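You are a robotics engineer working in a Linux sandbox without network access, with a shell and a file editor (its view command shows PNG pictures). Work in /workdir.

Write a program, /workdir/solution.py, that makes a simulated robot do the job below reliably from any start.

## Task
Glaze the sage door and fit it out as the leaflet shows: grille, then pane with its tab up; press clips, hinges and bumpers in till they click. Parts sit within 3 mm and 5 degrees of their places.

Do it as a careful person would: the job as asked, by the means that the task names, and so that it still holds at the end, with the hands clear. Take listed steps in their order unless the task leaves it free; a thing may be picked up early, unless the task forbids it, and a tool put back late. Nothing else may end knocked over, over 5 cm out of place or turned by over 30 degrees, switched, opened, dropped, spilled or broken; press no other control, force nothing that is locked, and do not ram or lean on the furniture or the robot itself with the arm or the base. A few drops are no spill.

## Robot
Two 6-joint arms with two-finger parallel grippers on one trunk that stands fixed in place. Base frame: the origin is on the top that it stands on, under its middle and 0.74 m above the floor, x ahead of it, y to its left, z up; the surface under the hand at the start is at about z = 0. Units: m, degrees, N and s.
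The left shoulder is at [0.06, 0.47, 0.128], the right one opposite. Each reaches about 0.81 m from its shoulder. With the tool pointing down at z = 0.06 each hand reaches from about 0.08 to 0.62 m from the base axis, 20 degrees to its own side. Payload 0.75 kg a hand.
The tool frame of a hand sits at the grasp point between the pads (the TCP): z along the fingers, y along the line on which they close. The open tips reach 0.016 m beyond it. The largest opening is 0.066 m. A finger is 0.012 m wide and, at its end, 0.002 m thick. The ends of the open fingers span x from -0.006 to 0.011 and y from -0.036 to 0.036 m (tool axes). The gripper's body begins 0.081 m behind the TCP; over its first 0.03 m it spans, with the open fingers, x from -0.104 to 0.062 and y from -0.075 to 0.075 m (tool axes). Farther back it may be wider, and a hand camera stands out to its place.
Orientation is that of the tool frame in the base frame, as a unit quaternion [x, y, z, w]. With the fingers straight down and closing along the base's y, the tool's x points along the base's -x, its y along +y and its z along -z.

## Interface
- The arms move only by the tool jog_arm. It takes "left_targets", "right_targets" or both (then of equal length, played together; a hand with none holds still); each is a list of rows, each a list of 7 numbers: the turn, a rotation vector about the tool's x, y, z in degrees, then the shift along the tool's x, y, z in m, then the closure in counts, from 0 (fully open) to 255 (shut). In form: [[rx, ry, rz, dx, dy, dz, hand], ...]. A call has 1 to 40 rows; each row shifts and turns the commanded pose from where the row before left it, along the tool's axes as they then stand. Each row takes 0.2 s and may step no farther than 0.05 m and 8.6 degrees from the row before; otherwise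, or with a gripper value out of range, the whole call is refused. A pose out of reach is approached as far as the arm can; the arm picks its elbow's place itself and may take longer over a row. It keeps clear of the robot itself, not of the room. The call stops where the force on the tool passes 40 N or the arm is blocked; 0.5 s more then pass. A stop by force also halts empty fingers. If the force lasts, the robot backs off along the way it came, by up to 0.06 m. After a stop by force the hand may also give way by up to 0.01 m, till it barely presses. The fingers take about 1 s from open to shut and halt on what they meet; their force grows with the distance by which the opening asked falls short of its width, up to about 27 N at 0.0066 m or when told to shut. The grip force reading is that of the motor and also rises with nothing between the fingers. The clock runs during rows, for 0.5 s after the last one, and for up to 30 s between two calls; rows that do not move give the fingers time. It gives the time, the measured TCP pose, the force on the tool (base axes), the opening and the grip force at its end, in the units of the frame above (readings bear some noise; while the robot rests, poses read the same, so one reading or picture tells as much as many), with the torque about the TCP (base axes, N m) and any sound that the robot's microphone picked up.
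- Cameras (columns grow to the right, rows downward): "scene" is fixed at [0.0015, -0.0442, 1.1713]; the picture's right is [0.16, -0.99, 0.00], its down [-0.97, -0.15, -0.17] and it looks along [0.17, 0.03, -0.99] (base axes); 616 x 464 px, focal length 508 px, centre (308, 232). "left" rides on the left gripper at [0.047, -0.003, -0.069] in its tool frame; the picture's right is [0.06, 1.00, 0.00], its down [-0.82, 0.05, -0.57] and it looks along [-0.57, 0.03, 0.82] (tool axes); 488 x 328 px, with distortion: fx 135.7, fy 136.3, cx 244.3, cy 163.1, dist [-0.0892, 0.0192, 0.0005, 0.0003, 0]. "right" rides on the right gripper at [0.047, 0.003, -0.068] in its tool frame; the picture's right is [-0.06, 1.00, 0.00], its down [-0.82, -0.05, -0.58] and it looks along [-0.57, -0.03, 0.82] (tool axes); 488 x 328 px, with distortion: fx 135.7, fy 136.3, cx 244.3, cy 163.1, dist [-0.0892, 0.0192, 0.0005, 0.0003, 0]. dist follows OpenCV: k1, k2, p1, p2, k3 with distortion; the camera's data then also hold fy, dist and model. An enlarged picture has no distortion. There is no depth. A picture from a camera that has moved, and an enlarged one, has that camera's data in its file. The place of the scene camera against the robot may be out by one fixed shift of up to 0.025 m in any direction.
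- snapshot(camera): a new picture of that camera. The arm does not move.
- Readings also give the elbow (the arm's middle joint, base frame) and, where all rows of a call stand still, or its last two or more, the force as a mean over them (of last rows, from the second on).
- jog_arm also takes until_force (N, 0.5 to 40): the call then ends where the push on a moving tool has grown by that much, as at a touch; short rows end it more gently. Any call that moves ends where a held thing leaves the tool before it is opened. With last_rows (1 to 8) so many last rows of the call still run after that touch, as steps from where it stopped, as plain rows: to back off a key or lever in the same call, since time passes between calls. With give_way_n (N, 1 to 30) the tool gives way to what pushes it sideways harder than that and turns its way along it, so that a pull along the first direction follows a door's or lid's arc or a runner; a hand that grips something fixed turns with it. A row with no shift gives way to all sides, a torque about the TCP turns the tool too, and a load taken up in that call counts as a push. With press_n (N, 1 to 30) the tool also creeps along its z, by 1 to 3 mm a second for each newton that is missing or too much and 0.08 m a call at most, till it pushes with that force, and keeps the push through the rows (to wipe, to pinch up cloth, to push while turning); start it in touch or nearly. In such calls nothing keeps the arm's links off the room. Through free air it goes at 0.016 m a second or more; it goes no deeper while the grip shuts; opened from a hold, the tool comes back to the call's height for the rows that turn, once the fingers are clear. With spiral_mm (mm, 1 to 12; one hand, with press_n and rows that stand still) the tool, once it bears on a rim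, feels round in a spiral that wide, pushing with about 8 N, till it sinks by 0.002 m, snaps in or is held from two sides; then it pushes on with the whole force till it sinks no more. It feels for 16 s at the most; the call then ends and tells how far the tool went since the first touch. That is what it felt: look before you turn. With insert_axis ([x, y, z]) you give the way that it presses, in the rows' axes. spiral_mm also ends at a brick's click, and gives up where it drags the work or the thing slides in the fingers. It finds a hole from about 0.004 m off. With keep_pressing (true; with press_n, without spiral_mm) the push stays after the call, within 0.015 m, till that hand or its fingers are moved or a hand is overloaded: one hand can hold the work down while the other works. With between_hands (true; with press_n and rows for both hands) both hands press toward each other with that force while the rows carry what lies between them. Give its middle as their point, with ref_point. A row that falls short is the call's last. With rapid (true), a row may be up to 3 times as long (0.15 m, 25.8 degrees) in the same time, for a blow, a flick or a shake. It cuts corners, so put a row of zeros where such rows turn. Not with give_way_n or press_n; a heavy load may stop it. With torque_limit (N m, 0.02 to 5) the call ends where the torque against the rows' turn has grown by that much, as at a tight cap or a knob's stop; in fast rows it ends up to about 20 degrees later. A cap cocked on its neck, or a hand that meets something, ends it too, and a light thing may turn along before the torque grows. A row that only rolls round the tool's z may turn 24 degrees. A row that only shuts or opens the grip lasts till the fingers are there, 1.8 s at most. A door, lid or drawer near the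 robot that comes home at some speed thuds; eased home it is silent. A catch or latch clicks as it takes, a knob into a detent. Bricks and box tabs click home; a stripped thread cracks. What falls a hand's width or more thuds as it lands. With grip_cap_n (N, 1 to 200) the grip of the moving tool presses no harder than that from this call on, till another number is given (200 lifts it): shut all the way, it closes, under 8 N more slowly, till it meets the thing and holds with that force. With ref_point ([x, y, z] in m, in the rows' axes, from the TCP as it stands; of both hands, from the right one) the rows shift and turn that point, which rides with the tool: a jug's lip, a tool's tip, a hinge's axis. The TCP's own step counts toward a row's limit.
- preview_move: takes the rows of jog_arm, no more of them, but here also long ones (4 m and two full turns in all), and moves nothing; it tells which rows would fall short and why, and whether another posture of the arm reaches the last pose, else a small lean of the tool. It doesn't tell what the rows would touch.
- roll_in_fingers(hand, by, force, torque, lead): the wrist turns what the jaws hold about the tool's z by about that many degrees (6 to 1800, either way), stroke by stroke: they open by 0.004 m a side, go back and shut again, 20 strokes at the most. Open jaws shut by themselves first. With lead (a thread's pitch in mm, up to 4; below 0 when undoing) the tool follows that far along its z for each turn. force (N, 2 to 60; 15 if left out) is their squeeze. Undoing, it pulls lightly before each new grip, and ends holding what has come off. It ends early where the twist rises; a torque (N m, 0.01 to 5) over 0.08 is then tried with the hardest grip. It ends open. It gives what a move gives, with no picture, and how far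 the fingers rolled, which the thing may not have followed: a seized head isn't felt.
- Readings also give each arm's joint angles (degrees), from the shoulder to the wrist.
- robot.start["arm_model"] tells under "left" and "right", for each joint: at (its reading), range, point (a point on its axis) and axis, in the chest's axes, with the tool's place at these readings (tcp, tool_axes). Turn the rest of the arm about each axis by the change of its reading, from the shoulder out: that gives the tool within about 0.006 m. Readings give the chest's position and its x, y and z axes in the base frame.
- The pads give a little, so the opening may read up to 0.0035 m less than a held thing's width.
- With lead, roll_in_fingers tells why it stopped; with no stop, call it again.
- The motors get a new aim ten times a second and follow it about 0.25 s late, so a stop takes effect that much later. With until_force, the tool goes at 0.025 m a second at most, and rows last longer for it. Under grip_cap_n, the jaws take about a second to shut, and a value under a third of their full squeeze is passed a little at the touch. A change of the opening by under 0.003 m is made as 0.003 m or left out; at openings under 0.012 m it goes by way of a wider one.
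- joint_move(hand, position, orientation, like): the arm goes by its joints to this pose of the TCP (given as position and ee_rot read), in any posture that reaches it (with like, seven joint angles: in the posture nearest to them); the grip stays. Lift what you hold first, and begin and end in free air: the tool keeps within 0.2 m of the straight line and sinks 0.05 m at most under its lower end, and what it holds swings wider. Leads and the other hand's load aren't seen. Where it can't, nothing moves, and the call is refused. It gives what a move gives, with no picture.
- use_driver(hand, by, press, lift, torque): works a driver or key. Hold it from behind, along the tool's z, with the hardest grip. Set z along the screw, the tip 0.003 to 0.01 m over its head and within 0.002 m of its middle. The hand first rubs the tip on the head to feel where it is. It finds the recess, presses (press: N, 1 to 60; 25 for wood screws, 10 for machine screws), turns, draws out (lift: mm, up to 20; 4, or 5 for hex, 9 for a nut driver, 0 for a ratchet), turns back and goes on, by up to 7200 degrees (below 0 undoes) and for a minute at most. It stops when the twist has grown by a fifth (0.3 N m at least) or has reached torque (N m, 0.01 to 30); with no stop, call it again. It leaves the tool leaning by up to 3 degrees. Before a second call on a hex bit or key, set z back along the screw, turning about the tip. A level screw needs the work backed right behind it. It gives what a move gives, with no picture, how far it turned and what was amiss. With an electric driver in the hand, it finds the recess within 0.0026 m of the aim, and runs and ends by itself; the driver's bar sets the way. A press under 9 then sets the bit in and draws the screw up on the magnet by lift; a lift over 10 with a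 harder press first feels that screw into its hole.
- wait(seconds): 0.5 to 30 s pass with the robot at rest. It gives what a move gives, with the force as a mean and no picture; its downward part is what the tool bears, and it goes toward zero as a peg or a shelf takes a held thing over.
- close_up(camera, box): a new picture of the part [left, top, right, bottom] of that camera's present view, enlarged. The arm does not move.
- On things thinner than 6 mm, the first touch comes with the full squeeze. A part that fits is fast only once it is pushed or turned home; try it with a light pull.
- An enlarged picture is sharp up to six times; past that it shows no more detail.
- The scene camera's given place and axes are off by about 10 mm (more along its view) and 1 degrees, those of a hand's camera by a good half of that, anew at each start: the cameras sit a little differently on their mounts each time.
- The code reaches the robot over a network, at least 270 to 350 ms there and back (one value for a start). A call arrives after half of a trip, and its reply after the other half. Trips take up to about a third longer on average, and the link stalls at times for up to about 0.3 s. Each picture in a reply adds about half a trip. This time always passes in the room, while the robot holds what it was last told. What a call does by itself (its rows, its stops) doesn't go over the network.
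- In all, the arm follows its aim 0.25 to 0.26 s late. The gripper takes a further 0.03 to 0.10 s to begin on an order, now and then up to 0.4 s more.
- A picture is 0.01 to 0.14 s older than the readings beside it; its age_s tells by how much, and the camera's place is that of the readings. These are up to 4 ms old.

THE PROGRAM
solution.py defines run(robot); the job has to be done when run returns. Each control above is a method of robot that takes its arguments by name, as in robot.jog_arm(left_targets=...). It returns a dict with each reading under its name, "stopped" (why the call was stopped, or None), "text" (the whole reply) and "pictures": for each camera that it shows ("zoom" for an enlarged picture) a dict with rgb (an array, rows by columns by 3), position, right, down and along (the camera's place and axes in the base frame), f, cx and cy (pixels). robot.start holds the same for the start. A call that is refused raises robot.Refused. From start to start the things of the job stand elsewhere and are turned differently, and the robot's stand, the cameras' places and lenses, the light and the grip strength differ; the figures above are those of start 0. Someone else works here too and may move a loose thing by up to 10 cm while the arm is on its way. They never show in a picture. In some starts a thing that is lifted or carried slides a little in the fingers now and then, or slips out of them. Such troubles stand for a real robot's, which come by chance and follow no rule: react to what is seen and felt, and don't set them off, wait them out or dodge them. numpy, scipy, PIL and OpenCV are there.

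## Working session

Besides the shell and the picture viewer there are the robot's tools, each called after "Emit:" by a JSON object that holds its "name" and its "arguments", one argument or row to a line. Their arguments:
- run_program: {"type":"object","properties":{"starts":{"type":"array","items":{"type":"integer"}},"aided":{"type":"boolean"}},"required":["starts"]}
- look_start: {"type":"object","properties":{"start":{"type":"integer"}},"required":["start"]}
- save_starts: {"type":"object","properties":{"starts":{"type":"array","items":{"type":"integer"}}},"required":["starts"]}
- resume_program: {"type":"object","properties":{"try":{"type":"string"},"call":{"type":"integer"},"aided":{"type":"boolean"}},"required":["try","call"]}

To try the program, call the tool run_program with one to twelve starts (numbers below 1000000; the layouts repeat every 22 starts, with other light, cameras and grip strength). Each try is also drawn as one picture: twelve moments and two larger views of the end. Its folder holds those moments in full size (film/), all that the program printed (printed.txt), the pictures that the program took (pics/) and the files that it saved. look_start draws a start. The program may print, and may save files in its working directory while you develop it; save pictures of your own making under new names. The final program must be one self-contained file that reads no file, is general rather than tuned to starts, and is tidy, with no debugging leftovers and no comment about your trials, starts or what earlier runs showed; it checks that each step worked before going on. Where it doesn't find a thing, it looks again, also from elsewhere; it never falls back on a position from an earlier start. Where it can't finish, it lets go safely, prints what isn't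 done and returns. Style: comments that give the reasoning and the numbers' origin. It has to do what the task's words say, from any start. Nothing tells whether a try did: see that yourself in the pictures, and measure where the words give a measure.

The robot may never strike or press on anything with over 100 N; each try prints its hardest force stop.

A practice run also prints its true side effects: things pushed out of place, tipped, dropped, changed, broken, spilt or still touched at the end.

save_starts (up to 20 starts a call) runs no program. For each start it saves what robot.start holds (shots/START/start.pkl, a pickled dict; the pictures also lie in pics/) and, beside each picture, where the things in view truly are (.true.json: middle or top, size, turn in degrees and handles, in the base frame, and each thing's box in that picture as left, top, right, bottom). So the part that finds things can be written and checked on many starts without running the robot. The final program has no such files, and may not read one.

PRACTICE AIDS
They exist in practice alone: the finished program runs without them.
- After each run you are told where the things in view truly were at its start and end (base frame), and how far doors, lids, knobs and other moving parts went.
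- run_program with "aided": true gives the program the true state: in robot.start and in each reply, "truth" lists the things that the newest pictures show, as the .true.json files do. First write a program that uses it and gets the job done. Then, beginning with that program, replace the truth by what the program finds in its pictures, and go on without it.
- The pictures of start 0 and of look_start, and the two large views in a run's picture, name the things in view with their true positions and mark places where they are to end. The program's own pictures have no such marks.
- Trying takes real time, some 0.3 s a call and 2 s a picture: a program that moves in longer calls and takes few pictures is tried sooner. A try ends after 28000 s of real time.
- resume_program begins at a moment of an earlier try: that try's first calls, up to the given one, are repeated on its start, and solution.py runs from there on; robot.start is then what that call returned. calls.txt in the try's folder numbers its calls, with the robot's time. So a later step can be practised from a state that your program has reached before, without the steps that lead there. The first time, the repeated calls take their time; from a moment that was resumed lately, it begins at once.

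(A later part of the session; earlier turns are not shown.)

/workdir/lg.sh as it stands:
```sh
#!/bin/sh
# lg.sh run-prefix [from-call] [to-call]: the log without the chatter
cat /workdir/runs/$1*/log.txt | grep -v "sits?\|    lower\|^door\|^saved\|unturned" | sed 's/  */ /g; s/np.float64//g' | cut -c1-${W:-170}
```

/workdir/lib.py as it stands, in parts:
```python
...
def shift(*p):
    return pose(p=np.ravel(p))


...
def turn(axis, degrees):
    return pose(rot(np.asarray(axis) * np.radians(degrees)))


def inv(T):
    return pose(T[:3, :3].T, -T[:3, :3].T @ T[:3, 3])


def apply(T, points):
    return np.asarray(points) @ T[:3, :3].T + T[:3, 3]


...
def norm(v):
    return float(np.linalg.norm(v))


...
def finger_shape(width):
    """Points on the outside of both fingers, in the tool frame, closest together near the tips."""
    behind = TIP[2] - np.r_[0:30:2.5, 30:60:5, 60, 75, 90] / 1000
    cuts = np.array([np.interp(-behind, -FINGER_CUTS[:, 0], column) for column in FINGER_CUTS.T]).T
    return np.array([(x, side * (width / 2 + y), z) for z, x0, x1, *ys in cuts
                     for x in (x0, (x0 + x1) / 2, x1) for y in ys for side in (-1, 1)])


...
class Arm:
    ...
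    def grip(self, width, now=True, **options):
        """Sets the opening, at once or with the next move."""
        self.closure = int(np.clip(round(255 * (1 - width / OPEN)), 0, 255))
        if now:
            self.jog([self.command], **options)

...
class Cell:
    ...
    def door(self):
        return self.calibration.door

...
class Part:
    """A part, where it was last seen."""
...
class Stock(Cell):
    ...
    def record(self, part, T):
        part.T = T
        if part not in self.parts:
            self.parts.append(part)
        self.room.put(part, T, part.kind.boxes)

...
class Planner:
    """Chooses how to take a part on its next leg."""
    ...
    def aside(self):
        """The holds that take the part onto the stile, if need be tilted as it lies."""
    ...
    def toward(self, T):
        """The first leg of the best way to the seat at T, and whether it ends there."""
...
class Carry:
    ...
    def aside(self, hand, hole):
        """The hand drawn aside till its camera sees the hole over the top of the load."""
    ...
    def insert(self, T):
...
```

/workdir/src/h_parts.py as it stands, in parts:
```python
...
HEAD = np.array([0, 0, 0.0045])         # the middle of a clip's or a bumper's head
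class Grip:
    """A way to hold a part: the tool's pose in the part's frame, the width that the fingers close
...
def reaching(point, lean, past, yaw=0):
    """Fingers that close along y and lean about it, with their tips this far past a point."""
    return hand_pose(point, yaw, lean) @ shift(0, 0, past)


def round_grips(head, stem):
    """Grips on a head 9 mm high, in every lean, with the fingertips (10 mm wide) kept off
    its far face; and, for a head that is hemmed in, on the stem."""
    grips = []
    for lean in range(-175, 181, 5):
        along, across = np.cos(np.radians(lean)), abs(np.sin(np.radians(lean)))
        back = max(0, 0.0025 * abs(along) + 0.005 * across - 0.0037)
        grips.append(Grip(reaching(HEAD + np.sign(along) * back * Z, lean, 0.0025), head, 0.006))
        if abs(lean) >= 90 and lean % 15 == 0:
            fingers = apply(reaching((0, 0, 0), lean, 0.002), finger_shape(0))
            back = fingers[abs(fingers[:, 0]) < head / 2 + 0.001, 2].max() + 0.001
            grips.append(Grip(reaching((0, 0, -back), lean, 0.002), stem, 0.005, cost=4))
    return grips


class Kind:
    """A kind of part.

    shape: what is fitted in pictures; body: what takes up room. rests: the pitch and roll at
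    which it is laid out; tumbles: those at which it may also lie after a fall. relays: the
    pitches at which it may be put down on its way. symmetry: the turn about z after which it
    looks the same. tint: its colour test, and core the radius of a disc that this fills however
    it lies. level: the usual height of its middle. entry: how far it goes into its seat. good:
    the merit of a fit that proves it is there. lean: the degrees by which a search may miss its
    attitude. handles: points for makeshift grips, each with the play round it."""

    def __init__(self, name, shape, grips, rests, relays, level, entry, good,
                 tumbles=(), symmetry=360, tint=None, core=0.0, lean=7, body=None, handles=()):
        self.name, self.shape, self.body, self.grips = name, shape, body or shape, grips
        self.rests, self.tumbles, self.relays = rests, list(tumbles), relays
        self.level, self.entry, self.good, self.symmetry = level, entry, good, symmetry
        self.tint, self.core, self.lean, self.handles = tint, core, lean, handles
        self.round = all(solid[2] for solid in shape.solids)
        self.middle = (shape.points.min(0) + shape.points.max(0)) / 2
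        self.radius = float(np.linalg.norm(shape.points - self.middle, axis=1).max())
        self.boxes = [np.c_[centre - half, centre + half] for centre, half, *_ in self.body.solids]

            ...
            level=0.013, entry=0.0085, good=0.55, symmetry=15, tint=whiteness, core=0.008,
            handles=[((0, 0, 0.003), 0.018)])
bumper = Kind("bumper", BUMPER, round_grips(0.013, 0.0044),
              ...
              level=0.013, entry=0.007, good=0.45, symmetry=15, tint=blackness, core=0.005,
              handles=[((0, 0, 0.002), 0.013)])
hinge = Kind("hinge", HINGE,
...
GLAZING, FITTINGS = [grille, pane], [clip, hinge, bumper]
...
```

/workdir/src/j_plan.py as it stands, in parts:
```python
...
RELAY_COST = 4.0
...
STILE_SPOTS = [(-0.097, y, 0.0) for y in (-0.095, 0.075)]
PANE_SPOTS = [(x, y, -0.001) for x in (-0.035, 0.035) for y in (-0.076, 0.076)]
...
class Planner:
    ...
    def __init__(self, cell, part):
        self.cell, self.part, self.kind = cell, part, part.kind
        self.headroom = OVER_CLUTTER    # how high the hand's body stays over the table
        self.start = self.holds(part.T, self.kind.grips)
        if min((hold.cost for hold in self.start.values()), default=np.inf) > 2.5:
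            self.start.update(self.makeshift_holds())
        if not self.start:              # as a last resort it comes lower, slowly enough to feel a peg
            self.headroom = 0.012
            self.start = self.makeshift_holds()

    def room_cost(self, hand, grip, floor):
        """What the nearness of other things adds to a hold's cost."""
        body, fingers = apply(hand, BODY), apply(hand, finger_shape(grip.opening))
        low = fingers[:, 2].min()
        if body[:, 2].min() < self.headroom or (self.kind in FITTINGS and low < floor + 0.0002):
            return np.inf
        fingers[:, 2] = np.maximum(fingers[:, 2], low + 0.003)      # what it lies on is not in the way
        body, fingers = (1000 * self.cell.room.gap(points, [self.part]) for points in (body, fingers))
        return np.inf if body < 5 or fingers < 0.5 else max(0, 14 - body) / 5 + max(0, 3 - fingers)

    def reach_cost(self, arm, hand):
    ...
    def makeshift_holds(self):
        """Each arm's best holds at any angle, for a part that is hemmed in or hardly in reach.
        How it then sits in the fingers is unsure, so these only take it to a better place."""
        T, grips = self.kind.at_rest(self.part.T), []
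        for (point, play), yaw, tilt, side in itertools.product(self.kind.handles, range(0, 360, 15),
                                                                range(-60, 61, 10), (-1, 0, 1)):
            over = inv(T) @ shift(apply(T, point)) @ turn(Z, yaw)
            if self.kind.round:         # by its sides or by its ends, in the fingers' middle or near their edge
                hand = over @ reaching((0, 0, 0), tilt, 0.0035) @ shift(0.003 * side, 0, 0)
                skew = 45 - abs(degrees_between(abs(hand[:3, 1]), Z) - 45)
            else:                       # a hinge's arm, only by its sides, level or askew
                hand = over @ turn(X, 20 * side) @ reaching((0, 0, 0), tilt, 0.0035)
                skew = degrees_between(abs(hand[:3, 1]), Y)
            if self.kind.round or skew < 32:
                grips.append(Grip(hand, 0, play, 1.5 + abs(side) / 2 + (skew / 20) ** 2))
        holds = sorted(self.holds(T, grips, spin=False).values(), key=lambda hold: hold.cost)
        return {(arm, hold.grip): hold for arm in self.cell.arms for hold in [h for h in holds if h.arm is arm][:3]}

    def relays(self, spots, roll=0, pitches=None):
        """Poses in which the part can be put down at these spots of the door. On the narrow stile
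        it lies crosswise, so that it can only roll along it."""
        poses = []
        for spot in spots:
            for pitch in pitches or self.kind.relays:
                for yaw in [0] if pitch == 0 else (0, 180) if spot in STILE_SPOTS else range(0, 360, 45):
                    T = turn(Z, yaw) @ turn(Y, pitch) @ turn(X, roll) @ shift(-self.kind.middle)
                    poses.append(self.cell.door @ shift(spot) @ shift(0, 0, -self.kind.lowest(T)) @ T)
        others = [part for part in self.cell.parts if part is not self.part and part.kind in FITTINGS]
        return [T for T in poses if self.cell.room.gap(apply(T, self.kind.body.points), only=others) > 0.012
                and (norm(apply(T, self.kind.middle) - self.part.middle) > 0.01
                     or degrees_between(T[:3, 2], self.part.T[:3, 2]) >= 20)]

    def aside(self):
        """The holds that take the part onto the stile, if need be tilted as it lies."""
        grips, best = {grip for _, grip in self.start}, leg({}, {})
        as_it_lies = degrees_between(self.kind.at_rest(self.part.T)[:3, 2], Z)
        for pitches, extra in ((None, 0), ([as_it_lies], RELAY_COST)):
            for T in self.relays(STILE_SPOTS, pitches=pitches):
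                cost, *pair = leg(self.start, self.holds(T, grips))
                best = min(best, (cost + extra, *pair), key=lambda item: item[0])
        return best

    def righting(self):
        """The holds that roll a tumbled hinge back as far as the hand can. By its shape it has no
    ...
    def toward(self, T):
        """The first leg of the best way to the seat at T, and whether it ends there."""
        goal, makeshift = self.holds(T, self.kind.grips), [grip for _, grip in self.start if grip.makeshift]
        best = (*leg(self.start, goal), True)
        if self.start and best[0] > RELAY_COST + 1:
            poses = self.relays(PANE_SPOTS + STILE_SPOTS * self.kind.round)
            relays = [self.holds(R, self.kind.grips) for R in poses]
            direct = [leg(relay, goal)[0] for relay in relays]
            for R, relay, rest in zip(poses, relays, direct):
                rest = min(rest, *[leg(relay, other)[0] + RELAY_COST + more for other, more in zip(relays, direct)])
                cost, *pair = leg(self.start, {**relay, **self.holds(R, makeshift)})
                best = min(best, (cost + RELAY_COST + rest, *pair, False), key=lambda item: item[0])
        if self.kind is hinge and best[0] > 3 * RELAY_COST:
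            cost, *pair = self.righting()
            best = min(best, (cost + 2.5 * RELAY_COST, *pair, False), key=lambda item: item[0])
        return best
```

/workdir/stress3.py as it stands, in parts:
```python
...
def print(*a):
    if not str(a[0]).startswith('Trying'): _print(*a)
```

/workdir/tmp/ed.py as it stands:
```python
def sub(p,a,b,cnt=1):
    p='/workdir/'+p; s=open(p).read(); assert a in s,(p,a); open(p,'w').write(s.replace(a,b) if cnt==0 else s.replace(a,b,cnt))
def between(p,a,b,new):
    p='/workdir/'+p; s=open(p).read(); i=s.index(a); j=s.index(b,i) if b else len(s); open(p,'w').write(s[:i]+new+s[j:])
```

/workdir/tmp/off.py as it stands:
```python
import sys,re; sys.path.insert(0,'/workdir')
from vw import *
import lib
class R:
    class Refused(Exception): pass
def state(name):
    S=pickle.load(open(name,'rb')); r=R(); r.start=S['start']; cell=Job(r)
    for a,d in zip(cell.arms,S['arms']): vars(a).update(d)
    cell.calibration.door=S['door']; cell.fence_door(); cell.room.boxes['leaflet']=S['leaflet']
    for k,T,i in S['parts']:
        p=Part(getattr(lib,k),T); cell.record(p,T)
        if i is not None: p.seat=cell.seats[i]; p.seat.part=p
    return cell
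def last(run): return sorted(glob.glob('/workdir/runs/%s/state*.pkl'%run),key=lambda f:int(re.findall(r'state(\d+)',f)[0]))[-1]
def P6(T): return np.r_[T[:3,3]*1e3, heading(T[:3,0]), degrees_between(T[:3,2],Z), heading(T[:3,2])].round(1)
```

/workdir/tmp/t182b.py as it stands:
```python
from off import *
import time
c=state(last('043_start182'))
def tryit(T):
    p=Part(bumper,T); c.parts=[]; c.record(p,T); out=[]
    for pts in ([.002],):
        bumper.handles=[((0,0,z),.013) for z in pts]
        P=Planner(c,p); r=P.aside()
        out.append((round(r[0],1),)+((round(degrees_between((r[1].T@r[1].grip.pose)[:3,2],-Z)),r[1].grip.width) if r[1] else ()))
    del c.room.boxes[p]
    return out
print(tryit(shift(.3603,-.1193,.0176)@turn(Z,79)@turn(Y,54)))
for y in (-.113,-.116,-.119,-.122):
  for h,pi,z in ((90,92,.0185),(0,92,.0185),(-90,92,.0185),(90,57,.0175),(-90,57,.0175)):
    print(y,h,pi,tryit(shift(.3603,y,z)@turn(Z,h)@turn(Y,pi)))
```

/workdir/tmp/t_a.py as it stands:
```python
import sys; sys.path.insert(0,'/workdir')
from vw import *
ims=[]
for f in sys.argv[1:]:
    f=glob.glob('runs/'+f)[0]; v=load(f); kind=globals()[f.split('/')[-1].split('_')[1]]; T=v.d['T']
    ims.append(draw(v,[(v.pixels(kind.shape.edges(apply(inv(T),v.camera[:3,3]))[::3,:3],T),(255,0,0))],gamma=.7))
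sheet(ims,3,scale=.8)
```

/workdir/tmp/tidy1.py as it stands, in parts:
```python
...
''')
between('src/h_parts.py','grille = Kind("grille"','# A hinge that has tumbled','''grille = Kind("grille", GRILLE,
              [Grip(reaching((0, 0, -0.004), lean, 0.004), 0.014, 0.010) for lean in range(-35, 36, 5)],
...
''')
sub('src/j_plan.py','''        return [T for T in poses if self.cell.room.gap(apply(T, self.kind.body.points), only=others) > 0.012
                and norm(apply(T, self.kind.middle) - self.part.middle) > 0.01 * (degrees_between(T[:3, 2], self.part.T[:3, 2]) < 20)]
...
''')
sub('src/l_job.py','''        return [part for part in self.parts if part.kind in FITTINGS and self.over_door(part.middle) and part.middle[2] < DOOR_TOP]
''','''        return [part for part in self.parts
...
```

Emit:
{"name": "run_program", "arguments": {
  "starts": [196,197,198,199,200,201,202,203,205,206,207,208]
}}

```text
start 196: the program ran to its end; ended at 1155 s after 444 calls; force stops 0; side effects: none; picture: runs/046_start196/film.png
truly, at the start (base frame, m): glazing grille middle [0.364, 0.23, 0.025], turned -4.0 degrees; acrylic pane middle [0.376, 0.406, 0.036], turned -4.0 degrees; glazing clip middle [0.469, -0.417, 0.009], turned -41.0 degrees; glazing clip middle [0.423, -0.316, 0.009], turned -5.0 degrees; glazing clip middle [0.151, -0.583, 0.009], turned 84.0 degrees; glazing clip middle [0.455, -0.469, 0.009], turned 0.0 degrees; press-in hinge middle [0.052, -0.171, 0.014], turned 97.0 degrees; press-in hinge middle [0.3, -0.467, 0.023], turned 144.0 degrees; stem bumper middle [0.228, -0.592, 0.006], turned 79.0 degrees; fittings board middle [0.315, -0.44, 0.014], turned -90.0 degrees; glazing rest middle [0.37, 0.318, 0.011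], turned -94.0 degrees
truly, at the end (base frame, m): glazing grille middle [0.336, -0.106, 0.041], turned 90.0 degrees; acrylic pane middle [0.335, -0.107, 0.06], turned 90.0 degrees; glazing clip middle [0.415, -0.106, 0.05], turned -41.0 degrees; glazing clip middle [0.202, -0.039, 0.024], turned 13.0 degrees; glazing clip middle [0.335, -0.23, 0.05], turned 129.0 degrees; glazing clip middle [0.335, 0.019, 0.05], turned -105.0 degrees; press-in hinge middle [0.052, -0.171, 0.014], turned 97.0 degrees; press-in hinge middle [0.3, -0.467, 0.023], turned 144.0 degrees; stem bumper middle [0.228, -0.592, 0.006], turned 79.0 degrees; stem bumper middle [0.238, -0.202, 0.057], turned -78.0 degrees; fittings board middle [0.315, -0.44, 0.014], turned -90.0 degrees; glazing rest middle [0.37, 0.318, 0.011], turned -94.0 degrees; sage door middle [0.335, -0.106, 0.04], turned -90.0 degrees
Trying again, as the right arm stopped on its way (the held thing left the tool).
Trying again, as no hand can take a clip as it lies.
Trying again, as no hand can take a clip as it lies.
Trying again, as no hand can take a clip as it lies.
Trying again, as no hand can take a clip as it lies.
Trying again, as no hand can take a clip as it lies.
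Trying again, as no hand can take a clip as it lies.
Trying again, as no hand can take a clip as it lies.
Trying again, as no hand can take a clip as it lies.
Trying again, as no hand can take a clip as it lies.
Trying again, as no hand can take a clip as it lies.
Trying again, as no hand can take a clip as it lies.
Trying again, as no hand can take a clip as it lies.
Trying again, as no hand can take a clip as it lies.
Trying again, as no hand can take a clip as it lies.
Trying again, as no hand can take a clip as it lies.
Trying again, as no hand can take a clip as it lies.
Trying again, as no hand can take a clip as it lies.
Trying again, as no hand can take a clip as it lies.
Trying again, as no hand can take a clip as it lies.
Trying again, as no hand can take a clip as it lies.
Trying again, as no hand can take a clip as it lies.
Trying again, as no hand can take a clip as it lies.
d.name}", self.advance, seat, until=lambda: seat.part)
    ~~~~~~~~~~~~^^^^^^^^^^^^^^^^^^^^^^^^^^^^^^^^^^^^^^^^^^^^^^^^^^^^^^^^^^^^^^^^^^^^^^^^^^^^
  File "solution.py", line 1234, in persist
    raise DeadEnd(f"{what} fails again and again")
<run_path>.DeadEnd: fitting a clip fails again and again

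Not in place: clip, hinge, hinge, bumper, bumper 444 calls 224 s cpu

start 197: the program ran to its end; ended at 1532 s after 606 calls; force stops 0; side effects: none; picture: runs/046_start197/film.png
truly, at the start (base frame, m): glazing grille middle [0.342, 0.421, 0.025], turned 6.0 degrees; acrylic pane middle [0.322, 0.596, 0.036], turned 6.0 degrees; glazing clip middle [0.405, -0.258, 0.018], turned 47.0 degrees; glazing clip middle [0.132, -0.086, 0.009], turned 87.0 degrees; glazing clip middle [0.138, -0.135, 0.009], turned -141.0 degrees; glazing clip middle [0.172, -0.329, 0.009], turned 74.0 degrees; press-in hinge middle [0.379, -0.117, 0.015], turned 89.0 degrees; press-in hinge middle [0.287, -0.37, 0.014], turned 106.0 degrees; stem bumper middle [0.169, -0.168, 0.008], turned 178.0 degrees; stem bumper middle [0.229, -0.284, 0.015], turned -109.0 degrees; sage door middle [0.335, 0.095, 0.04], turned -90.0 degrees; fittings board middle [0.315, -0.24, 0.014], turned -90.0 degrees; leaflet middle [0.619, -0.035, 0.133], turned -95.0 degrees
truly, at the end (base frame, m): glazing grille middle [0.336, 0.094, 0.041], turned 90.0 degrees; acrylic pane middle [0.336, 0.095, 0.06], turned 90.0 degrees; glazing clip middle [0.415, 0.094, 0.05], turned -147.0 degrees; glazing clip middle [0.256, 0.095, 0.05], turned -119.0 degrees; glazing clip middle [0.336, 0.219, 0.05], turned 54.0 degrees; glazing clip middle [0.335, -0.03, 0.05], turned -91.0 degrees; press-in hinge middle [0.457, 0.194, 0.057], turned -90.0 degrees; press-in hinge middle [0.456, -0.006, 0.057], turned -90.0 degrees; stem bumper middle [0.232, -0.053, 0.051], turned -95.0 degrees; stem bumper middle [0.233, 0.243, 0.051], turned 56.0 degrees; glazing rest middle [0.332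, 0.508, 0.011], turned -84.0 degrees; fittings board middle [0.314, -0.24, 0.014], turned -91.0 degrees; sage door middle [0.335, 0.094, 0.04], turned -90.0 degrees
Trying again, as something keeps the fingers from the bumper.
Trying again, as something keeps the fingers from the bumper.
Trying again, as something keeps the fingers from the bumper.
All parts are in place. 606 calls 213 s cpu

start 198: the program ran to its end; ended at 1122 s after 490 calls; force stops 0; side effects: none; picture: runs/046_start198/film.png
truly, at the start (base frame, m): glazing grille middle [0.427, 0.325, 0.025], turned -13.0 degrees; acrylic pane middle [0.468, 0.496, 0.036], turned -13.0 degrees; glazing clip middle [0.407, -0.212, 0.009], turned -149.0 degrees; glazing clip middle [0.359, -0.326, 0.018], turned 125.0 degrees; glazing clip middle [0.144, -0.337, 0.009], turned -29.0 degrees; glazing clip middle [0.276, -0.511, 0.009], turned -132.0 degrees; press-in hinge middle [0.118, -0.236, 0.014], turned -55.0 degrees; press-in hinge middle [0.293, -0.413, 0.023], turned -46.0 degrees; stem bumper middle [0.178, -0.077, 0.006], turned 175.0 degrees; stem bumper middle [0.254, -0.235, 0.015], turned 175.0 degrees; sage door middle [0.335, -0.005, 0.04], turned -90.0 degrees; fittings board middle [0.322, -0.334, 0.014], turned -90.0 degrees; leaflet middle [0.635, -0.132, 0.133], turned -83.0 degrees
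truly, at the end (base frame, m): glazing grille middle [0.335, -0.004, 0.041], turned 90.0 degrees; acrylic pane middle [0.336, -0.005, 0.06], turned -90.0 degrees; glazing clip middle [0.335, 0.119, 0.05], turned -166.0 degrees; glazing clip middle [0.415, -0.005, 0.05], turned -24.0 degrees; glazing clip middle [0.256, -0.005, 0.05], turned -179.0 degrees; glazing clip middle [0.335, -0.13, 0.05], turned -116.0 degrees; press-in hinge middle [0.456, -0.105, 0.057], turned -90.0 degrees; press-in hinge middle [0.456, 0.095, 0.057], turned -90.0 degrees; stem bumper middle [0.232, -0.153, 0.051], turned -132.0 degrees; stem bumper middle [0.232, 0.143, 0.051], turned 37.0 degrees; glazing rest middle [0.448, 0.41, 0.011], turned -103.0 degrees; fittings board middle [0.322, -0.334, 0.014], turned -90.0 degrees
All parts are in place. 490 calls 126 s cpu

start 199: the program ran to its end; ended at 1164 s after 499 calls; force stops 0; side effects: none; picture: runs/046_start199/film.png
truly, at the start (base frame, m): glazing grille middle [0.349, 0.414, 0.025], turned -6.0 degrees; acrylic pane middle [0.367, 0.589, 0.036], turned -6.0 degrees; glazing clip middle [0.232, -0.252, 0.018], turned 79.0 degrees; glazing clip middle [0.132, 0.042, 0.009], turned 65.0 degrees; glazing clip middle [0.133, -0.333, 0.009], turned -148.0 degrees; glazing clip middle [0.364, -0.223, 0.018], turned 61.0 degrees; press-in hinge middle [0.439, -0.227, 0.023], turned 160.0 degrees; press-in hinge middle [0.132, -0.064, 0.014], turned 51.0 degrees; stem bumper middle [0.302, -0.342, 0.015], turned -27.0 degrees; stem bumper middle [0.378, -0.383, 0.015], turned -3.0 degrees; sage door middle [0.335, 0.095, 0.04], turned -90.0 degrees; leaflet middle [0.642, 0.119, 0.133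], turned -85.0 degrees; fittings board middle [0.359, -0.275, 0.014], turned -104.0 degrees
truly, at the end (base frame, m): glazing grille middle [0.336, 0.094, 0.041], turned 90.0 degrees; acrylic pane middle [0.335, 0.094, 0.06], turned -90.0 degrees; glazing clip middle [0.335, -0.03, 0.05], turned 80.0 degrees; glazing clip middle [0.415, 0.094, 0.05], turned 79.0 degrees; glazing clip middle [0.256, 0.094, 0.05], turned 76.0 degrees; glazing clip middle [0.335, 0.219, 0.05], turned 60.0 degrees; press-in hinge middle [0.456, 0.194, 0.057], turned -90.0 degrees; press-in hinge middle [0.456, -0.006, 0.057], turned -90.0 degrees; stem bumper middle [0.232, -0.054, 0.051], turned -86.0 degrees; stem bumper middle [0.232, 0.242, 0.051], turned 42.0 degrees; glazing rest middle [0.358, 0.501, 0.011], turned -96.0 degrees; fittings board middle [0.359, -0.275, 0.014], turned -104.0 degrees; sage door middle [0.335, 0.094, 0.04], turned -90.0 degrees
All parts are in place. 499 calls 156 s cpu

start 200: the program ran to its end; ended at 1443 s after 607 calls; force stops 0; side effects: none; picture: runs/046_start200/film.png
truly, at the start (base frame, m): glazing grille middle [0.291, 0.311, 0.025], turned -6.0 degrees; acrylic pane middle [0.309, 0.486, 0.036], turned -6.0 degrees; glazing clip middle [0.263, -0.275, 0.018], turned 104.0 degrees; glazing clip middle [0.121, -0.058, 0.009], turned 164.0 degrees; glazing clip middle [0.133, -0.285, 0.009], turned -139.0 degrees; press-in hinge middle [0.359, -0.274, 0.023], turned 152.0 degrees; press-in hinge middle [0.254, -0.408, 0.023], turned -3.0 degrees; stem bumper middle [0.368, 0.005, 0.018], turned 40.0 degrees; stem bumper middle [0.325, -0.502, 0.006], turned -93.0 degrees; fittings board middle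 [0.315, -0.34, 0.014], turned -90.0 degrees; glazing rest middle [0.3, 0.398, 0.011], turned -96.0 degrees; sage door middle [0.335, -0.005, 0.04], turned -90.0 degrees
truly, at the end (base frame, m): glazing grille middle [0.334, -0.005, 0.041], turned 90.0 degrees; acrylic pane middle [0.335, -0.004, 0.06], turned 90.0 degrees; glazing clip middle [0.414, -0.004, 0.05], turned -3.0 degrees; glazing clip middle [0.334, -0.129, 0.05], turned 179.0 degrees; glazing clip middle [0.335, 0.12, 0.05], turned -112.0 degrees; glazing clip middle [0.255, -0.004, 0.05], turned 113.0 degrees; press-in hinge middle [0.455, 0.095, 0.057], turned -90.0 degrees; press-in hinge middle [0.455, -0.105, 0.057], turned -90.0 degrees; stem bumper middle [0.232, 0.144, 0.051], turned 51.0 degrees; stem bumper middle [0.231, -0.152, 0.051], turned -67.0 degrees; glazing rest middle [0.3, 0.398, 0.011], turned -96.0 degrees; fittings board middle [0.315, -0.34, 0.014], turned -90.0 degrees
Trying again, as the left arm stopped on its way (the held thing left the tool).
Trying again, as the left arm stopped on its way (the held thing left the tool).
Trying again, as the right arm stopped on its way (the held thing left the tool).
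All parts are in place. 607 calls 165 s cpu

start 201: the program ran to its end; ended at 1430 s after 580 calls; force stops 0; side effects: none; picture: runs/046_start201/film.png
truly, at the start (base frame, m): glazing grille middle [0.384, 0.417, 0.025], turned 11.0 degrees; acrylic pane middle [0.35, 0.59, 0.036], turned 11.0 degrees; glazing clip middle [0.203, -0.406, 0.009], turned 45.0 degrees; glazing clip middle [0.14, -0.248, 0.009], turned -102.0 degrees; glazing clip middle [0.357, -0.119, 0.009], turned 51.0 degrees; glazing clip middle [0.424, -0.265, 0.018], turned 60.0 degrees; press-in hinge middle [0.333, -0.319, 0.023], turned -117.0 degrees; press-in hinge middle [0.155, -0.157, 0.015], turned 88.0 degrees; stem bumper middle [0.14, -0.217, 0.006], turned -96.0 degrees; sage door middle [0.335, 0.095, 0.04], turned -90.0 degrees; fittings board middle [0.315, -0.24, 0.014], turned -90.0 degrees; leaflet middle [0.643, 0.154, 0.133], turned -88.0 degrees
truly, at the end (base frame, m): glazing grille middle [0.335, 0.094, 0.041], turned 90.0 degrees; acrylic pane middle [0.335, 0.095, 0.06], turned 90.0 degrees; glazing clip middle [0.335, -0.03, 0.05], turned -107.0 degrees; glazing clip middle [0.335, 0.219, 0.05], turned 167.0 degrees; glazing clip middle [0.255, 0.095, 0.05], turned -160.0 degrees; glazing clip middle [0.414, 0.095, 0.05], turned -147.0 degrees; press-in hinge middle [0.456, 0.195, 0.057], turned -90.0 degrees; press-in hinge middle [0.456, -0.005, 0.057], turned -90.0 degrees; stem bumper middle [0.232, -0.053, 0.051], turned 37.0 degrees; glazing rest middle [0.367, 0.503, 0.011], turned -79.0 degrees; fittings board middle [0.315, -0.241, 0.014], turned -90.0 degrees; sage door middle [0.335, 0.095, 0.04], turned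 -90.0 degrees
Trying again, as the grille didn't come up with the hand.
Trying again, as something keeps the fingers from the clip.
All parts are in place. 580 calls 220 s cpu

start 202: the program ran to its end; ended at 1656 s after 663 calls; force stops 0; side effects: none; picture: runs/046_start202/film.png
truly, at the start (base frame, m): glazing grille middle [0.32, 0.485, 0.025], turned -1.0 degrees; acrylic pane middle [0.323, 0.661, 0.036], turned -1.0 degrees; glazing clip middle [0.078, -0.057, 0.009], turned -137.0 degrees; glazing clip middle [0.084, -0.123, 0.009], turned 169.0 degrees; glazing clip middle [0.091, -0.228, 0.009], turned -116.0 degrees; glazing clip middle [0.18, -0.198, 0.018], turned 108.0 degrees; press-in hinge middle [0.217, -0.409, 0.014], turned 134.0 degrees; press-in hinge middle [0.466, -0.143, 0.014], turned 6.0 degrees; sage door middle [0.285, 0.145, 0.04], turned -90.0 degrees; fittings board middle [0.265, -0.19, 0.014], turned -90.0 degrees; leaflet middle [0.581, 0.189, 0.133], turned -93.0 degrees
truly, at the end (base frame, m): glazing grille middle [0.284, 0.145, 0.041], turned 90.0 degrees; acrylic pane middle [0.285, 0.144, 0.06], turned 90.0 degrees; glazing clip middle [0.284, 0.02, 0.05], turned 93.0 degrees; glazing clip middle [0.205, 0.145, 0.05], turned 164.0 degrees; glazing clip middle [0.364, 0.144, 0.05], turned -57.0 degrees; press-in hinge middle [0.405, 0.044, 0.057], turned -90.0 degrees; press-in hinge middle [0.406, 0.244, 0.057], turned -90.0 degrees; stem bumper middle [0.181, -0.003, 0.051], turned 45.0 degrees; glazing rest middle [0.322, 0.573, 0.011], turned -91.0 degrees; fittings board middle [0.265, -0.19, 0.014], turned -90.0 degrees; sage door middle [0.284, 0.145, 0.04], turned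 -90.0 degrees; leaflet middle [0.581, 0.189, 0.133], turned -93.0 degrees
Trying again, as something keeps the fingers from the clip.
Trying again, as the clip isn't where it was.
Trying again, as the clip doesn't go into its place.
All parts are in place. 663 calls 280 s cpu

start 203: the program ran to its end; ended at 1476 s after 626 calls; force stops 0; side effects: none; picture: runs/046_start203/film.png
truly, at the start (base frame, m): glazing grille middle [0.355, 0.447, 0.025], turned 25.0 degrees; acrylic pane middle [0.28, 0.606, 0.036], turned 25.0 degrees; glazing clip middle [0.137, -0.048, 0.009], turned 48.0 degrees; glazing clip middle [0.133, -0.272, 0.009], turned 83.0 degrees; glazing clip middle [0.127, -0.317, 0.009], turned 31.0 degrees; glazing clip middle [0.117, -0.203, 0.009], turned 65.0 degrees; press-in hinge middle [0.468, -0.181, 0.015], turned -141.0 degrees; press-in hinge middle [0.258, -0.384, 0.016], turned -86.0 degrees; stem bumper middle [0.314, -0.351, 0.015], turned 89.0 degrees; stem bumper middle [0.103, -0.122, 0.006], turned -162.0 degrees; sage door middle [0.335, 0.095, 0.04], turned -90.0 degrees; fittings board middle [0.318, -0.256, 0.014], turned -84.0 degrees; leaflet middle [0.642, -0.013, 0.133], turned -88.0 degrees
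truly, at the end (base frame, m): glazing grille middle [0.334, 0.096, 0.041], turned 90.0 degrees; acrylic pane middle [0.335, 0.095, 0.06], turned 90.0 degrees; glazing clip middle [0.414, 0.096, 0.05], turned -26.0 degrees; glazing clip middle [0.334, 0.22, 0.05], turned -38.0 degrees; glazing clip middle [0.255, 0.095, 0.05], turned -89.0 degrees; glazing clip middle [0.335, -0.029, 0.05], turned -85.0 degrees; press-in hinge middle [0.455, 0.196, 0.057], turned -89.0 degrees; press-in hinge middle [0.456, -0.004, 0.057], turned -90.0 degrees; stem bumper middle [0.23, 0.243, 0.051], turned 45.0 degrees; stem bumper middle [0.232, -0.053, 0.051], turned 22.0 degrees; glazing rest middle [0.318, 0.527, 0.011], turned -65.0 degrees; fittings board middle [0.318, -0.256, 0.014], turned -84.0 degrees; sage door middle [0.334, 0.095, 0.04], turned -90.0 degrees
Trying again, as the hinge doesn't go into its place.
All parts are in place. 626 calls 187 s cpu

start 205: the program ran to its end; ended at 1241 s after 520 calls; force stops 0; side effects: none; picture: runs/046_start205/film.png
truly, at the start (base frame, m): glazing grille middle [0.404, 0.428, 0.025], turned 16.0 degrees; acrylic pane middle [0.355, 0.597, 0.036], turned 16.0 degrees; glazing clip middle [0.131, -0.279, 0.009], turned 54.0 degrees; glazing clip middle [0.463, -0.133, 0.009], turned 9.0 degrees; glazing clip middle [0.347, -0.258, 0.018], turned 165.0 degrees; glazing clip middle [0.163, -0.354, 0.009], turned -158.0 degrees; press-in hinge middle [0.157, -0.153, 0.016], turned -133.0 degrees; press-in hinge middle [0.441, -0.279, 0.023], turned 101.0 degrees; stem bumper middle [0.351, -0.402, 0.006], turned -128.0 degrees; stem bumper middle [0.197, -0.047, 0.018], turned 142.0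 degrees; sage door middle [0.335, 0.095, 0.04], turned -90.0 degrees; fittings board middle [0.315, -0.24, 0.014], turned -90.0 degrees; leaflet middle [0.625, 0.049, 0.133], turned -87.0 degrees
truly, at the end (base frame, m): glazing grille middle [0.336, 0.095, 0.041], turned 90.0 degrees; acrylic pane middle [0.336, 0.095, 0.06], turned 90.0 degrees; glazing clip middle [0.336, -0.029, 0.05], turned -170.0 degrees; glazing clip middle [0.334, 0.22, 0.05], turned 9.0 degrees; glazing clip middle [0.415, 0.096, 0.05], turned 0.0 degrees; glazing clip middle [0.256, 0.095, 0.05], turned 80.0 degrees; press-in hinge middle [0.456, 0.196, 0.057], turned -90.0 degrees; press-in hinge middle [0.457, -0.004, 0.057], turned -90.0 degrees; stem bumper middle [0.231, 0.243, 0.051], turned 60.0 degrees; stem bumper middle [0.233, -0.053, 0.051], turned -117.0 degrees; glazing rest middle [0.38, 0.512, 0.011], turned -74.0 degrees; fittings board middle [0.315, -0.24, 0.014], turned -90.0 degrees; sage door middle [0.335, 0.095, 0.04], turned -90.0 degrees
All parts are in place. 520 calls 165 s cpu

start 206: the program ran to its end; ended at 1374 s after 605 calls; force stops 0; side effects: none; picture: runs/046_start206/film.png
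truly, at the start (base frame, m): glazing grille middle [0.238, 0.218, 0.025], turned -18.0 degrees; acrylic pane middle [0.291, 0.385, 0.036], turned -18.0 degrees; glazing clip middle [0.117, -0.151, 0.009], turned -121.0 degrees; glazing clip middle [0.189, -0.317, 0.009], turned -21.0 degrees; glazing clip middle [0.311, -0.557, 0.009], turned 113.0 degrees; glazing clip middle [0.223, -0.603, 0.009], turned 30.0 degrees; press-in hinge middle [0.033, -0.291, 0.014], turned 54.0 degrees; press-in hinge middle [0.386, -0.482, 0.023], turned -178.0 degrees; stem bumper middle [0.232, -0.361, 0.015], turned 170.0 degrees; stem bumper middle [0.481, -0.481, 0.006], turned 15.0 degrees; glazing rest middle [0.265, 0.301, 0.011], turned -108.0 degrees; fittings board middle [0.315, -0.44, 0.014], turned -90.0 degrees; sage door middle [0.335, -0.105, 0.04], turned -90.0 degrees
truly, at the end (base frame, m): glazing grille middle [0.336, -0.106, 0.041], turned 90.0 degrees; acrylic pane middle [0.335, -0.105, 0.06], turned 91.0 degrees; glazing clip middle [0.256, -0.105, 0.05], turned -76.0 degrees; glazing clip middle [0.335, 0.02, 0.05], turned 160.0 degrees; glazing clip middle [0.415, -0.105, 0.05], turned 114.0 degrees; glazing clip middle [0.336, -0.229, 0.05], turned 31.0 degrees; press-in hinge middle [0.456, -0.204, 0.057], turned -90.0 degrees; press-in hinge middle [0.456, -0.005, 0.057], turned -90.0 degrees; stem bumper middle [0.233, -0.253, 0.051], turned -105.0 degrees; stem bumper middle [0.232, 0.043, 0.051], turned -6.0 degrees; fittings board middle [0.315, -0.44, 0.014], turned -90.0 degrees; glazing rest middle [0.265, 0.301, 0.011], turned -108.0 degrees; sage door middle [0.335, -0.105, 0.04], turned -90.0 degrees
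Trying again, as the right arm stopped on its way (the held thing left the tool).
Trying again, as the bumper isn't where it was.
Trying again, as something keeps the fingers from the bumper.
Trying again, as the right arm stopped on its way (the held thing left the tool).
All parts are in place. 605 calls 195 s cpu

start 207: the program ran to its end; ended at 1162 s after 528 calls; force stops 0; side effects: none; picture: runs/046_start207/film.png
truly, at the start (base frame, m): glazing grille middle [0.319, 0.396, 0.025], turned -18.0 degrees; acrylic pane middle [0.373, 0.563, 0.036], turned -18.0 degrees; glazing clip middle [0.462, -0.225, 0.009], turned -4.0 degrees; glazing clip middle [0.156, -0.203, 0.009], turned 61.0 degrees; glazing clip middle [0.304, -0.408, 0.009], turned 23.0 degrees; glazing clip middle [0.153, -0.156, 0.009], turned -123.0 degrees; press-in hinge middle [0.37, -0.395, 0.016], turned 0.0 degrees; press-in hinge middle [0.481, -0.362, 0.014], turned -76.0 degrees; stem bumper middle [0.062, -0.173, 0.006], turned -53.0 degrees; stem bumper middle [0.31, -0.243, 0.016], turned -70.0 degrees; sage door middle [0.335, 0.045, 0.04], turned -90.0 degrees; fittings board middle [0.315, -0.29, 0.014], turned -90.0 degrees; leaflet middle [0.613, 0.057, 0.133], turned -90.0 degrees
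truly, at the end (base frame, m): glazing grille middle [0.336, 0.045, 0.041], turned 90.0 degrees; acrylic pane middle [0.336, 0.045, 0.06], turned -90.0 degrees; glazing clip middle [0.335, -0.08, 0.05], turned -4.0 degrees; glazing clip middle [0.415, 0.045, 0.05], turned -44.0 degrees; glazing clip middle [0.256, 0.045, 0.05], turned -37.0 degrees; glazing clip middle [0.335, 0.169, 0.05], turned 175.0 degrees; press-in hinge middle [0.456, 0.145, 0.057], turned -90.0 degrees; press-in hinge middle [0.456, -0.055, 0.057], turned -90.0 degrees; stem bumper middle [0.232, -0.103, 0.051], turned -76.0 degrees; stem bumper middle [0.232, 0.193, 0.051], turned 9.0 degrees; glazing rest middle [0.346, 0.48, 0.011], turned -108.0 degrees; fittings board middle [0.315, -0.29, 0.014], turned -90.0 degrees
Trying again, as the left arm stopped on its way (the held thing left the tool).
All parts are in place. 528 calls 98 s cpu

start 208: the program ran to its end; ended at 1090 s after 483 calls; force stops 0; side effects: none; picture: runs/046_start208/film.png
truly, at the start (base frame, m): glazing grille middle [0.333, 0.209, 0.025], turned -9.0 degrees; acrylic pane middle [0.361, 0.383, 0.036], turned -9.0 degrees; glazing clip middle [0.418, -0.556, 0.009], turned -115.0 degrees; glazing clip middle [0.297, -0.369, 0.018], turned 13.0 degrees; glazing clip middle [0.13, -0.187, 0.009], turned -26.0 degrees; glazing clip middle [0.338, -0.513, 0.018], turned 38.0 degrees; press-in hinge middle [0.447, -0.411, 0.025], turned 40.0 degrees; press-in hinge middle [0.256, -0.619, 0.014], turned 25.0 degrees; stem bumper middle [0.166, -0.606, 0.006], turned -18.0 degrees; stem bumper middle [0.249, -0.326, 0.008], turned 95.0 degrees; fittings board middle [0.315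, -0.44, 0.014], turned -90.0 degrees; glazing rest middle [0.347, 0.296, 0.011], turned -99.0 degrees; sage door middle [0.335, -0.105, 0.04], turned -90.0 degrees
truly, at the end (base frame, m): glazing grille middle [0.334, -0.104, 0.041], turned 90.0 degrees; acrylic pane middle [0.334, -0.104, 0.06], turned 90.0 degrees; glazing clip middle [0.334, 0.02, 0.05], turned 157.0 degrees; glazing clip middle [0.414, -0.104, 0.05], turned 14.0 degrees; glazing clip middle [0.255, -0.104, 0.05], turned -26.0 degrees; glazing clip middle [0.334, -0.229, 0.05], turned 41.0 degrees; press-in hinge middle [0.455, -0.204, 0.057], turned -90.0 degrees; press-in hinge middle [0.455, -0.004, 0.057], turned -90.0 degrees; stem bumper middle [0.231, -0.252, 0.051], turned -42.0 degrees; fittings board middle [0.315, -0.44, 0.014], turned -90.0 degrees; glazing rest middle [0.347, 0.296, 0.011], turned -99.0 degrees; sage door middle [0.334, -0.104, 0.04], turned -90.0 degrees
Trying again, as something keeps the fingers from the bumper.
Trying again, as something keeps the fingers from the bumper.
All parts are in place. 483 calls 137 s cpu
```

```bash
cd /workdir; W=170 ./lg.sh 046_start196 | grep -n "LEG\|TROUBLE\|examined clip" | tail -52 | head -8; f=$(ls runs/046_start196/v*_clip_ex.pkl | tail -2 | xargs -n1 basename); echo $f; python3 tmp/t_a.py $(for x in $f; do echo 046_start196/$x; done) '043_start181/v711*' '043_start181/v709*'
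```

```text
93:LEG clip right 212 costs 0.000 0.000 [ 466.9 -420.4 8.2 0. 0. 0. ] tilts [0, 0] w 0.024 to [ 413.4 -108.3 50. 0. 0. 0. ] True
111:LEG clip right 249 costs 0.000 0.004 [ 453. -472.2 8.2 0. 0. 0. ] tilts [0, 0] w 0.024 to [ 334.2 16.4 50. -105. 0. 0. ] True
127:LEG clip right 277 costs 0.766 0.766 [ 148.3 -585.2 8.3 -45. 0. 0. ] tilts [35, 35] w 0.024 to [ 333.7 -232.6 50. 0. 0. 0. ] True
144:LEG clip right 308 costs 1.000 1.381 [ 421.5 -319.4 8.6 -75. 180. 0. ] tilts [40, 47] w 0.024 to [ 298.8 -184.2 61.2 89.9 93. 89.9] False
154: examined clip [((0.73), (0.54)), ((0.55), (0.73))] [ 301.8 -184. 61.3 -111.6 93.8 91. ]
155:LEG clip right 329 costs 1.156 1.562 [ 301.8 -184.1 61.2 -89. 93. 91. ] tilts [43, 50] w 0.024 to [ 254.4 -108. 50. 120. 0. 0. ] True
161:TROUBLE 342 the right arm stopped on its way (the held thing left the tool)
167: examined clip [((0.64), (0.56)), ((0.56), (0.61))] [ 201.5 -41.8 24.4 -126.6 93.8 110.7]
v440_clip_ex.pkl v442_clip_ex.pkl
```

View /workdir/tmp/a.png

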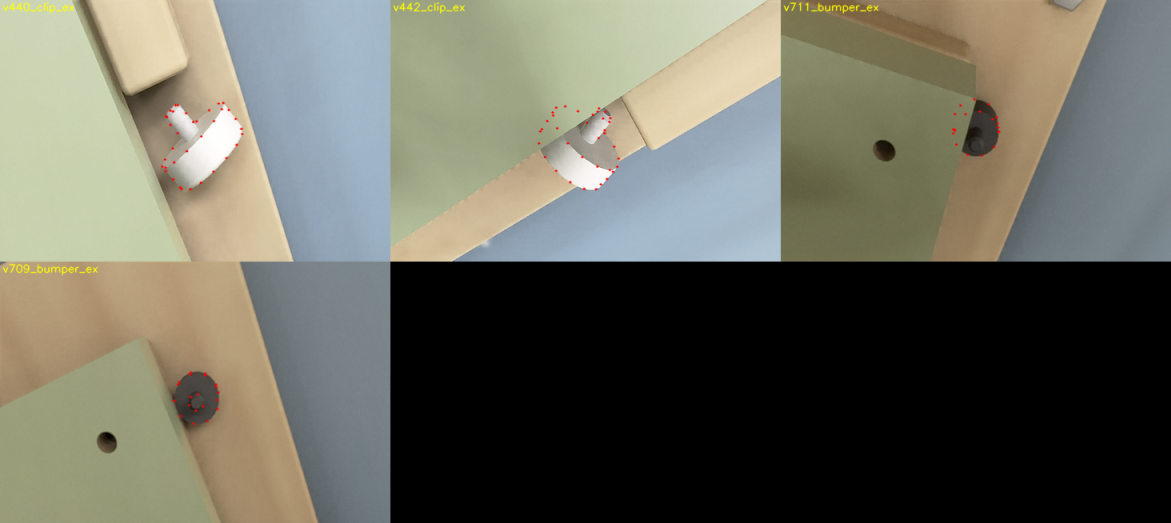

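```bash
cd /workdir/tmp; cat > them.py <<'E'
from off import *
import time
def mk(run,kind,p):
    c=state(last(run)); 
    for q in list(c.parts):
        if q.kind is kind and not q.seat and norm(q.T[:3,3]-np.array(p[:3])/1e3)<.3 and False: pass
    T=shift(np.array(p[:3])/1e3)@turn(Z,p[4])@turn(Y,p[3]); part=Part(kind,T); 
    for q in list(c.parts):
        if not q.seat and (q.kind is kind): c.parts.remove(q); del c.room.boxes[q]
    c.record(part,T); return c,part
CASES=[('046_start196',clip,(201.5,-41.8,24.4,93.8,110.7)),('043_start181',bumper,(207.5,-51.5,21.1,179,90))]
if __name__=='__main__':
  for run,kind,p in CASES:
    c,part=mk(run,kind,p); print(run,apply(inv(c.door),part.middle)*1e3)
    t=time.time(); P=Planner(c,part); print(len(P.start),P.headroom,time.time()-t)
    for (a,g),h in sorted(P.start.items(),key=lambda i:i[1].cost)[:8]:
        H=h.T@g.pose; print('  ',a.side,round(h.cost,1),g.width,'z',H[:3,2],'y',H[:3,1])
    seat=next(s for s in c.seats if s.kind is kind and not s.part)
    print(P.toward(c.door@seat.T)[0],P.aside()[0])
E
python3 them.py
```

```text
046_start196 [-132.62   66.24  -25.61]
0 0.012 3.137993097305298
inf inf
043_start181 [-126.61 -145.75  -29.75]
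0 0.012 3.5300114154815674
inf inf
```

```bash
cd /workdir && cp -r src tmp/src_v2 && python3 - <<'E'
import sys; sys.path.insert(0,'tmp')
from ed import *
between('src/h_parts.py','def round_grips','class Kind','''def round_grips(head, stem, side=0.0, every=15):
    """Grips on a head 9 mm high, in every lean, with the fingertips (10 mm wide) kept off
    its far face; and, for a head that is hemmed in, on the stem at every so many degrees.
    side is how far off the fingers' middle they take it."""
    grips, off = [], shift(side, 0, 0)
    for lean in range(-175, 181, 5):
        along, across = np.cos(np.radians(lean)), abs(np.sin(np.radians(lean)))
        back = max(0, 0.0025 * abs(along) + 0.005 * across - 0.0037)
        grips.append(Grip(reaching(HEAD + np.sign(along) * back * Z, lean, 0.0025) @ off, head, 0.006))
        if abs(lean) >= 90 and lean % every == 0:
            fingers = apply(reaching((0, 0, 0), lean, 0.002) @ off, finger_shape(0))
            back = fingers[abs(fingers[:, 0]) < head / 2 + 0.001, 2].max() + 0.001
            grips.append(Grip(reaching((0, 0, -back), lean, 0.002) @ off, stem, 0.005, cost=4))
    return grips


def tight_grips(head, stem):
    """Makeshift grips for a round part that has fallen into a corner: with only 2.5 mm of play
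    and also near the fingers' edge, across it as usual or on the two faces of its head."""
    grips = []
    for side in (-0.003, 0, 0.003):
        cost = 3 + 500 * abs(side)
        grips += [Grip(grip.pose, 0, grip.width / 2 + 0.0025, cost) for grip in round_grips(head, stem, side, 5)]
        for lean, skew, spin in itertools.product((0, 5, 10), (-15, 0, 15), (0, 180)):
            hand = shift(HEAD) @ turn(X, 90) @ reaching((0, 0, 0), lean, -stem / 2 - 0.0015, spin + skew)
            grips.append(Grip(hand @ shift(side, 0, 0), 0, 0.007 + abs(skew) / 10000, cost + abs(skew) / 10))
    return grips


''')
sub('src/h_parts.py','''attitude. handles: points for makeshift grips, each with the play round it."""''','''attitude. handles: points for makeshift grips, each with the play round it. tight: more such grips."""''')
sub('src/h_parts.py','lean=7, body=None, handles=()):','lean=7, body=None, handles=(), tight=()):')
sub('src/h_parts.py','self.tint, self.core, self.lean, self.handles = tint, core, lean, handles','self.tint, self.core, self.lean, self.handles, self.tight = tint, core, lean, handles, tight')
sub('src/h_parts.py','handles=[((0, 0, 0.003), 0.018)])','handles=[((0, 0, 0.003), 0.018)], tight=tight_grips(0.024, 0.0052))')
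sub('src/h_parts.py','handles=[((0, 0, 0.002), 0.013)])','handles=[((0, 0, 0.002), 0.013)], tight=tight_grips(0.013, 0.0044))')
between('src/j_plan.py','        self.start = self.holds(part.T','    def room_cost','''        self.start = self.holds(part.T, self.kind.grips)
        if self.cheapest() > 2.5:
            self.start.update(self.makeshift_holds())
        if self.cheapest() > 9:
            self.start.update(self.best_few(self.holds(part.T, self.kind.tight)))
        if not self.start:              # as a last resort it comes lower, slowly enough to feel a peg
            self.headroom = 0.012
            self.start = self.makeshift_holds() or self.best_few(self.holds(part.T, self.kind.tight))

    def cheapest(self):
        return min((hold.cost for hold in self.start.values()), default=np.inf)

    def best_few(self, holds):
        holds = sorted(holds.values(), key=lambda hold: hold.cost)
        return {(arm, hold.grip): hold for arm in self.cell.arms for hold in [h for h in holds if h.arm is arm][:3]}

''')
between('src/j_plan.py','        holds = sorted(self.holds(T, grips, spin=False)','    def relays','''        return self.best_few(self.holds(T, grips, spin=False))

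''')
sub('src/j_plan.py','''    def aside(self):
        """The holds that take the part onto the stile, if need be tilted as it lies."""''','''    def aside(self, spots):
        """The holds that take the part to one of these spots, if need be tilted as it lies."""''')
sub('src/j_plan.py','for T in self.relays(STILE_SPOTS, pitches=pitches):','for T in self.relays(spots, pitches=pitches):')
sub('src/l_job.py','.aside()','.aside(STILE_SPOTS)')
between('src/j_plan.py','        if self.kind is hinge and best[0] > 3',None,'''        if self.kind in FITTINGS and best[0] > (3 * RELAY_COST if self.kind is hinge else 5 * RELAY_COST):
            cost, *pair = self.righting() if self.kind is hinge else self.aside(PANE_SPOTS)
            best = min(best, (cost + 2.5 * RELAY_COST, *pair, False), key=lambda item: item[0])
        return best
''')
E
./mk.sh; cd tmp; sed -i 's/P.aside()/P.aside(STILE_SPOTS)/' them.py t182b.py; time python3 them.py; sed -i 's/^for y in.*/for y in (-.119,-.122):/' t182b.py;  python3 t182b.py
```

```text
046_start196 [-132.62   66.24  -25.61]
6 0.036 4.053840160369873
   right 6.1 0 z [ 0.02 -0.05 -1.  ] y [ 0.1  -0.99  0.05]
   right 6.1 0 z [ 0.1  -0.02 -0.99] y [ 0.35 -0.93  0.05]
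   right 6.6 0 z [ 0.1  -0.02 -0.99] y [ 0.35 -0.93  0.05]
   left 8.0 0 z [-0.07 -0.06 -1.  ] y [ 0.1  -0.99  0.05]
   left 8.0 0 z [-0.07 -0.06 -1.  ] y [ 0.1  -0.99  0.05]
   left 8.7 0 z [-0.06 -0.08 -0.99] y [ 0.35 -0.93  0.05]
15.871902673109982 9.213109719438663
043_start181 [-126.61 -145.75  -29.75]
0 0.012 13.94387412071228
inf inf
[(np.float64(16.1), 24, 0)]
-0.119 90 92 [(np.float64(1.2), 27, 0.013)]
-0.119 0 92 [(np.float64(10.3), 45, 0)]
-0.119 -90 92 [(np.float64(9.5), 28, 0.0044)]
-0.119 90 57 [(np.float64(7.1), 37, 0.013)]
-0.119 -90 57 [(inf,)]
-0.122 90 92 [(np.float64(3.1), 37, 0.013)]
-0.122 0 92 [(np.float64(12.7), 40, 0)]
-0.122 -90 92 [(np.float64(12.4), 43, 0.0044)]
-0.122 90 57 [(np.float64(16.0), 37, 0)]
-0.122 -90 57 [(inf,)]
real	0m33.216s
user	0m33.244s
sys	0m0.028s
```

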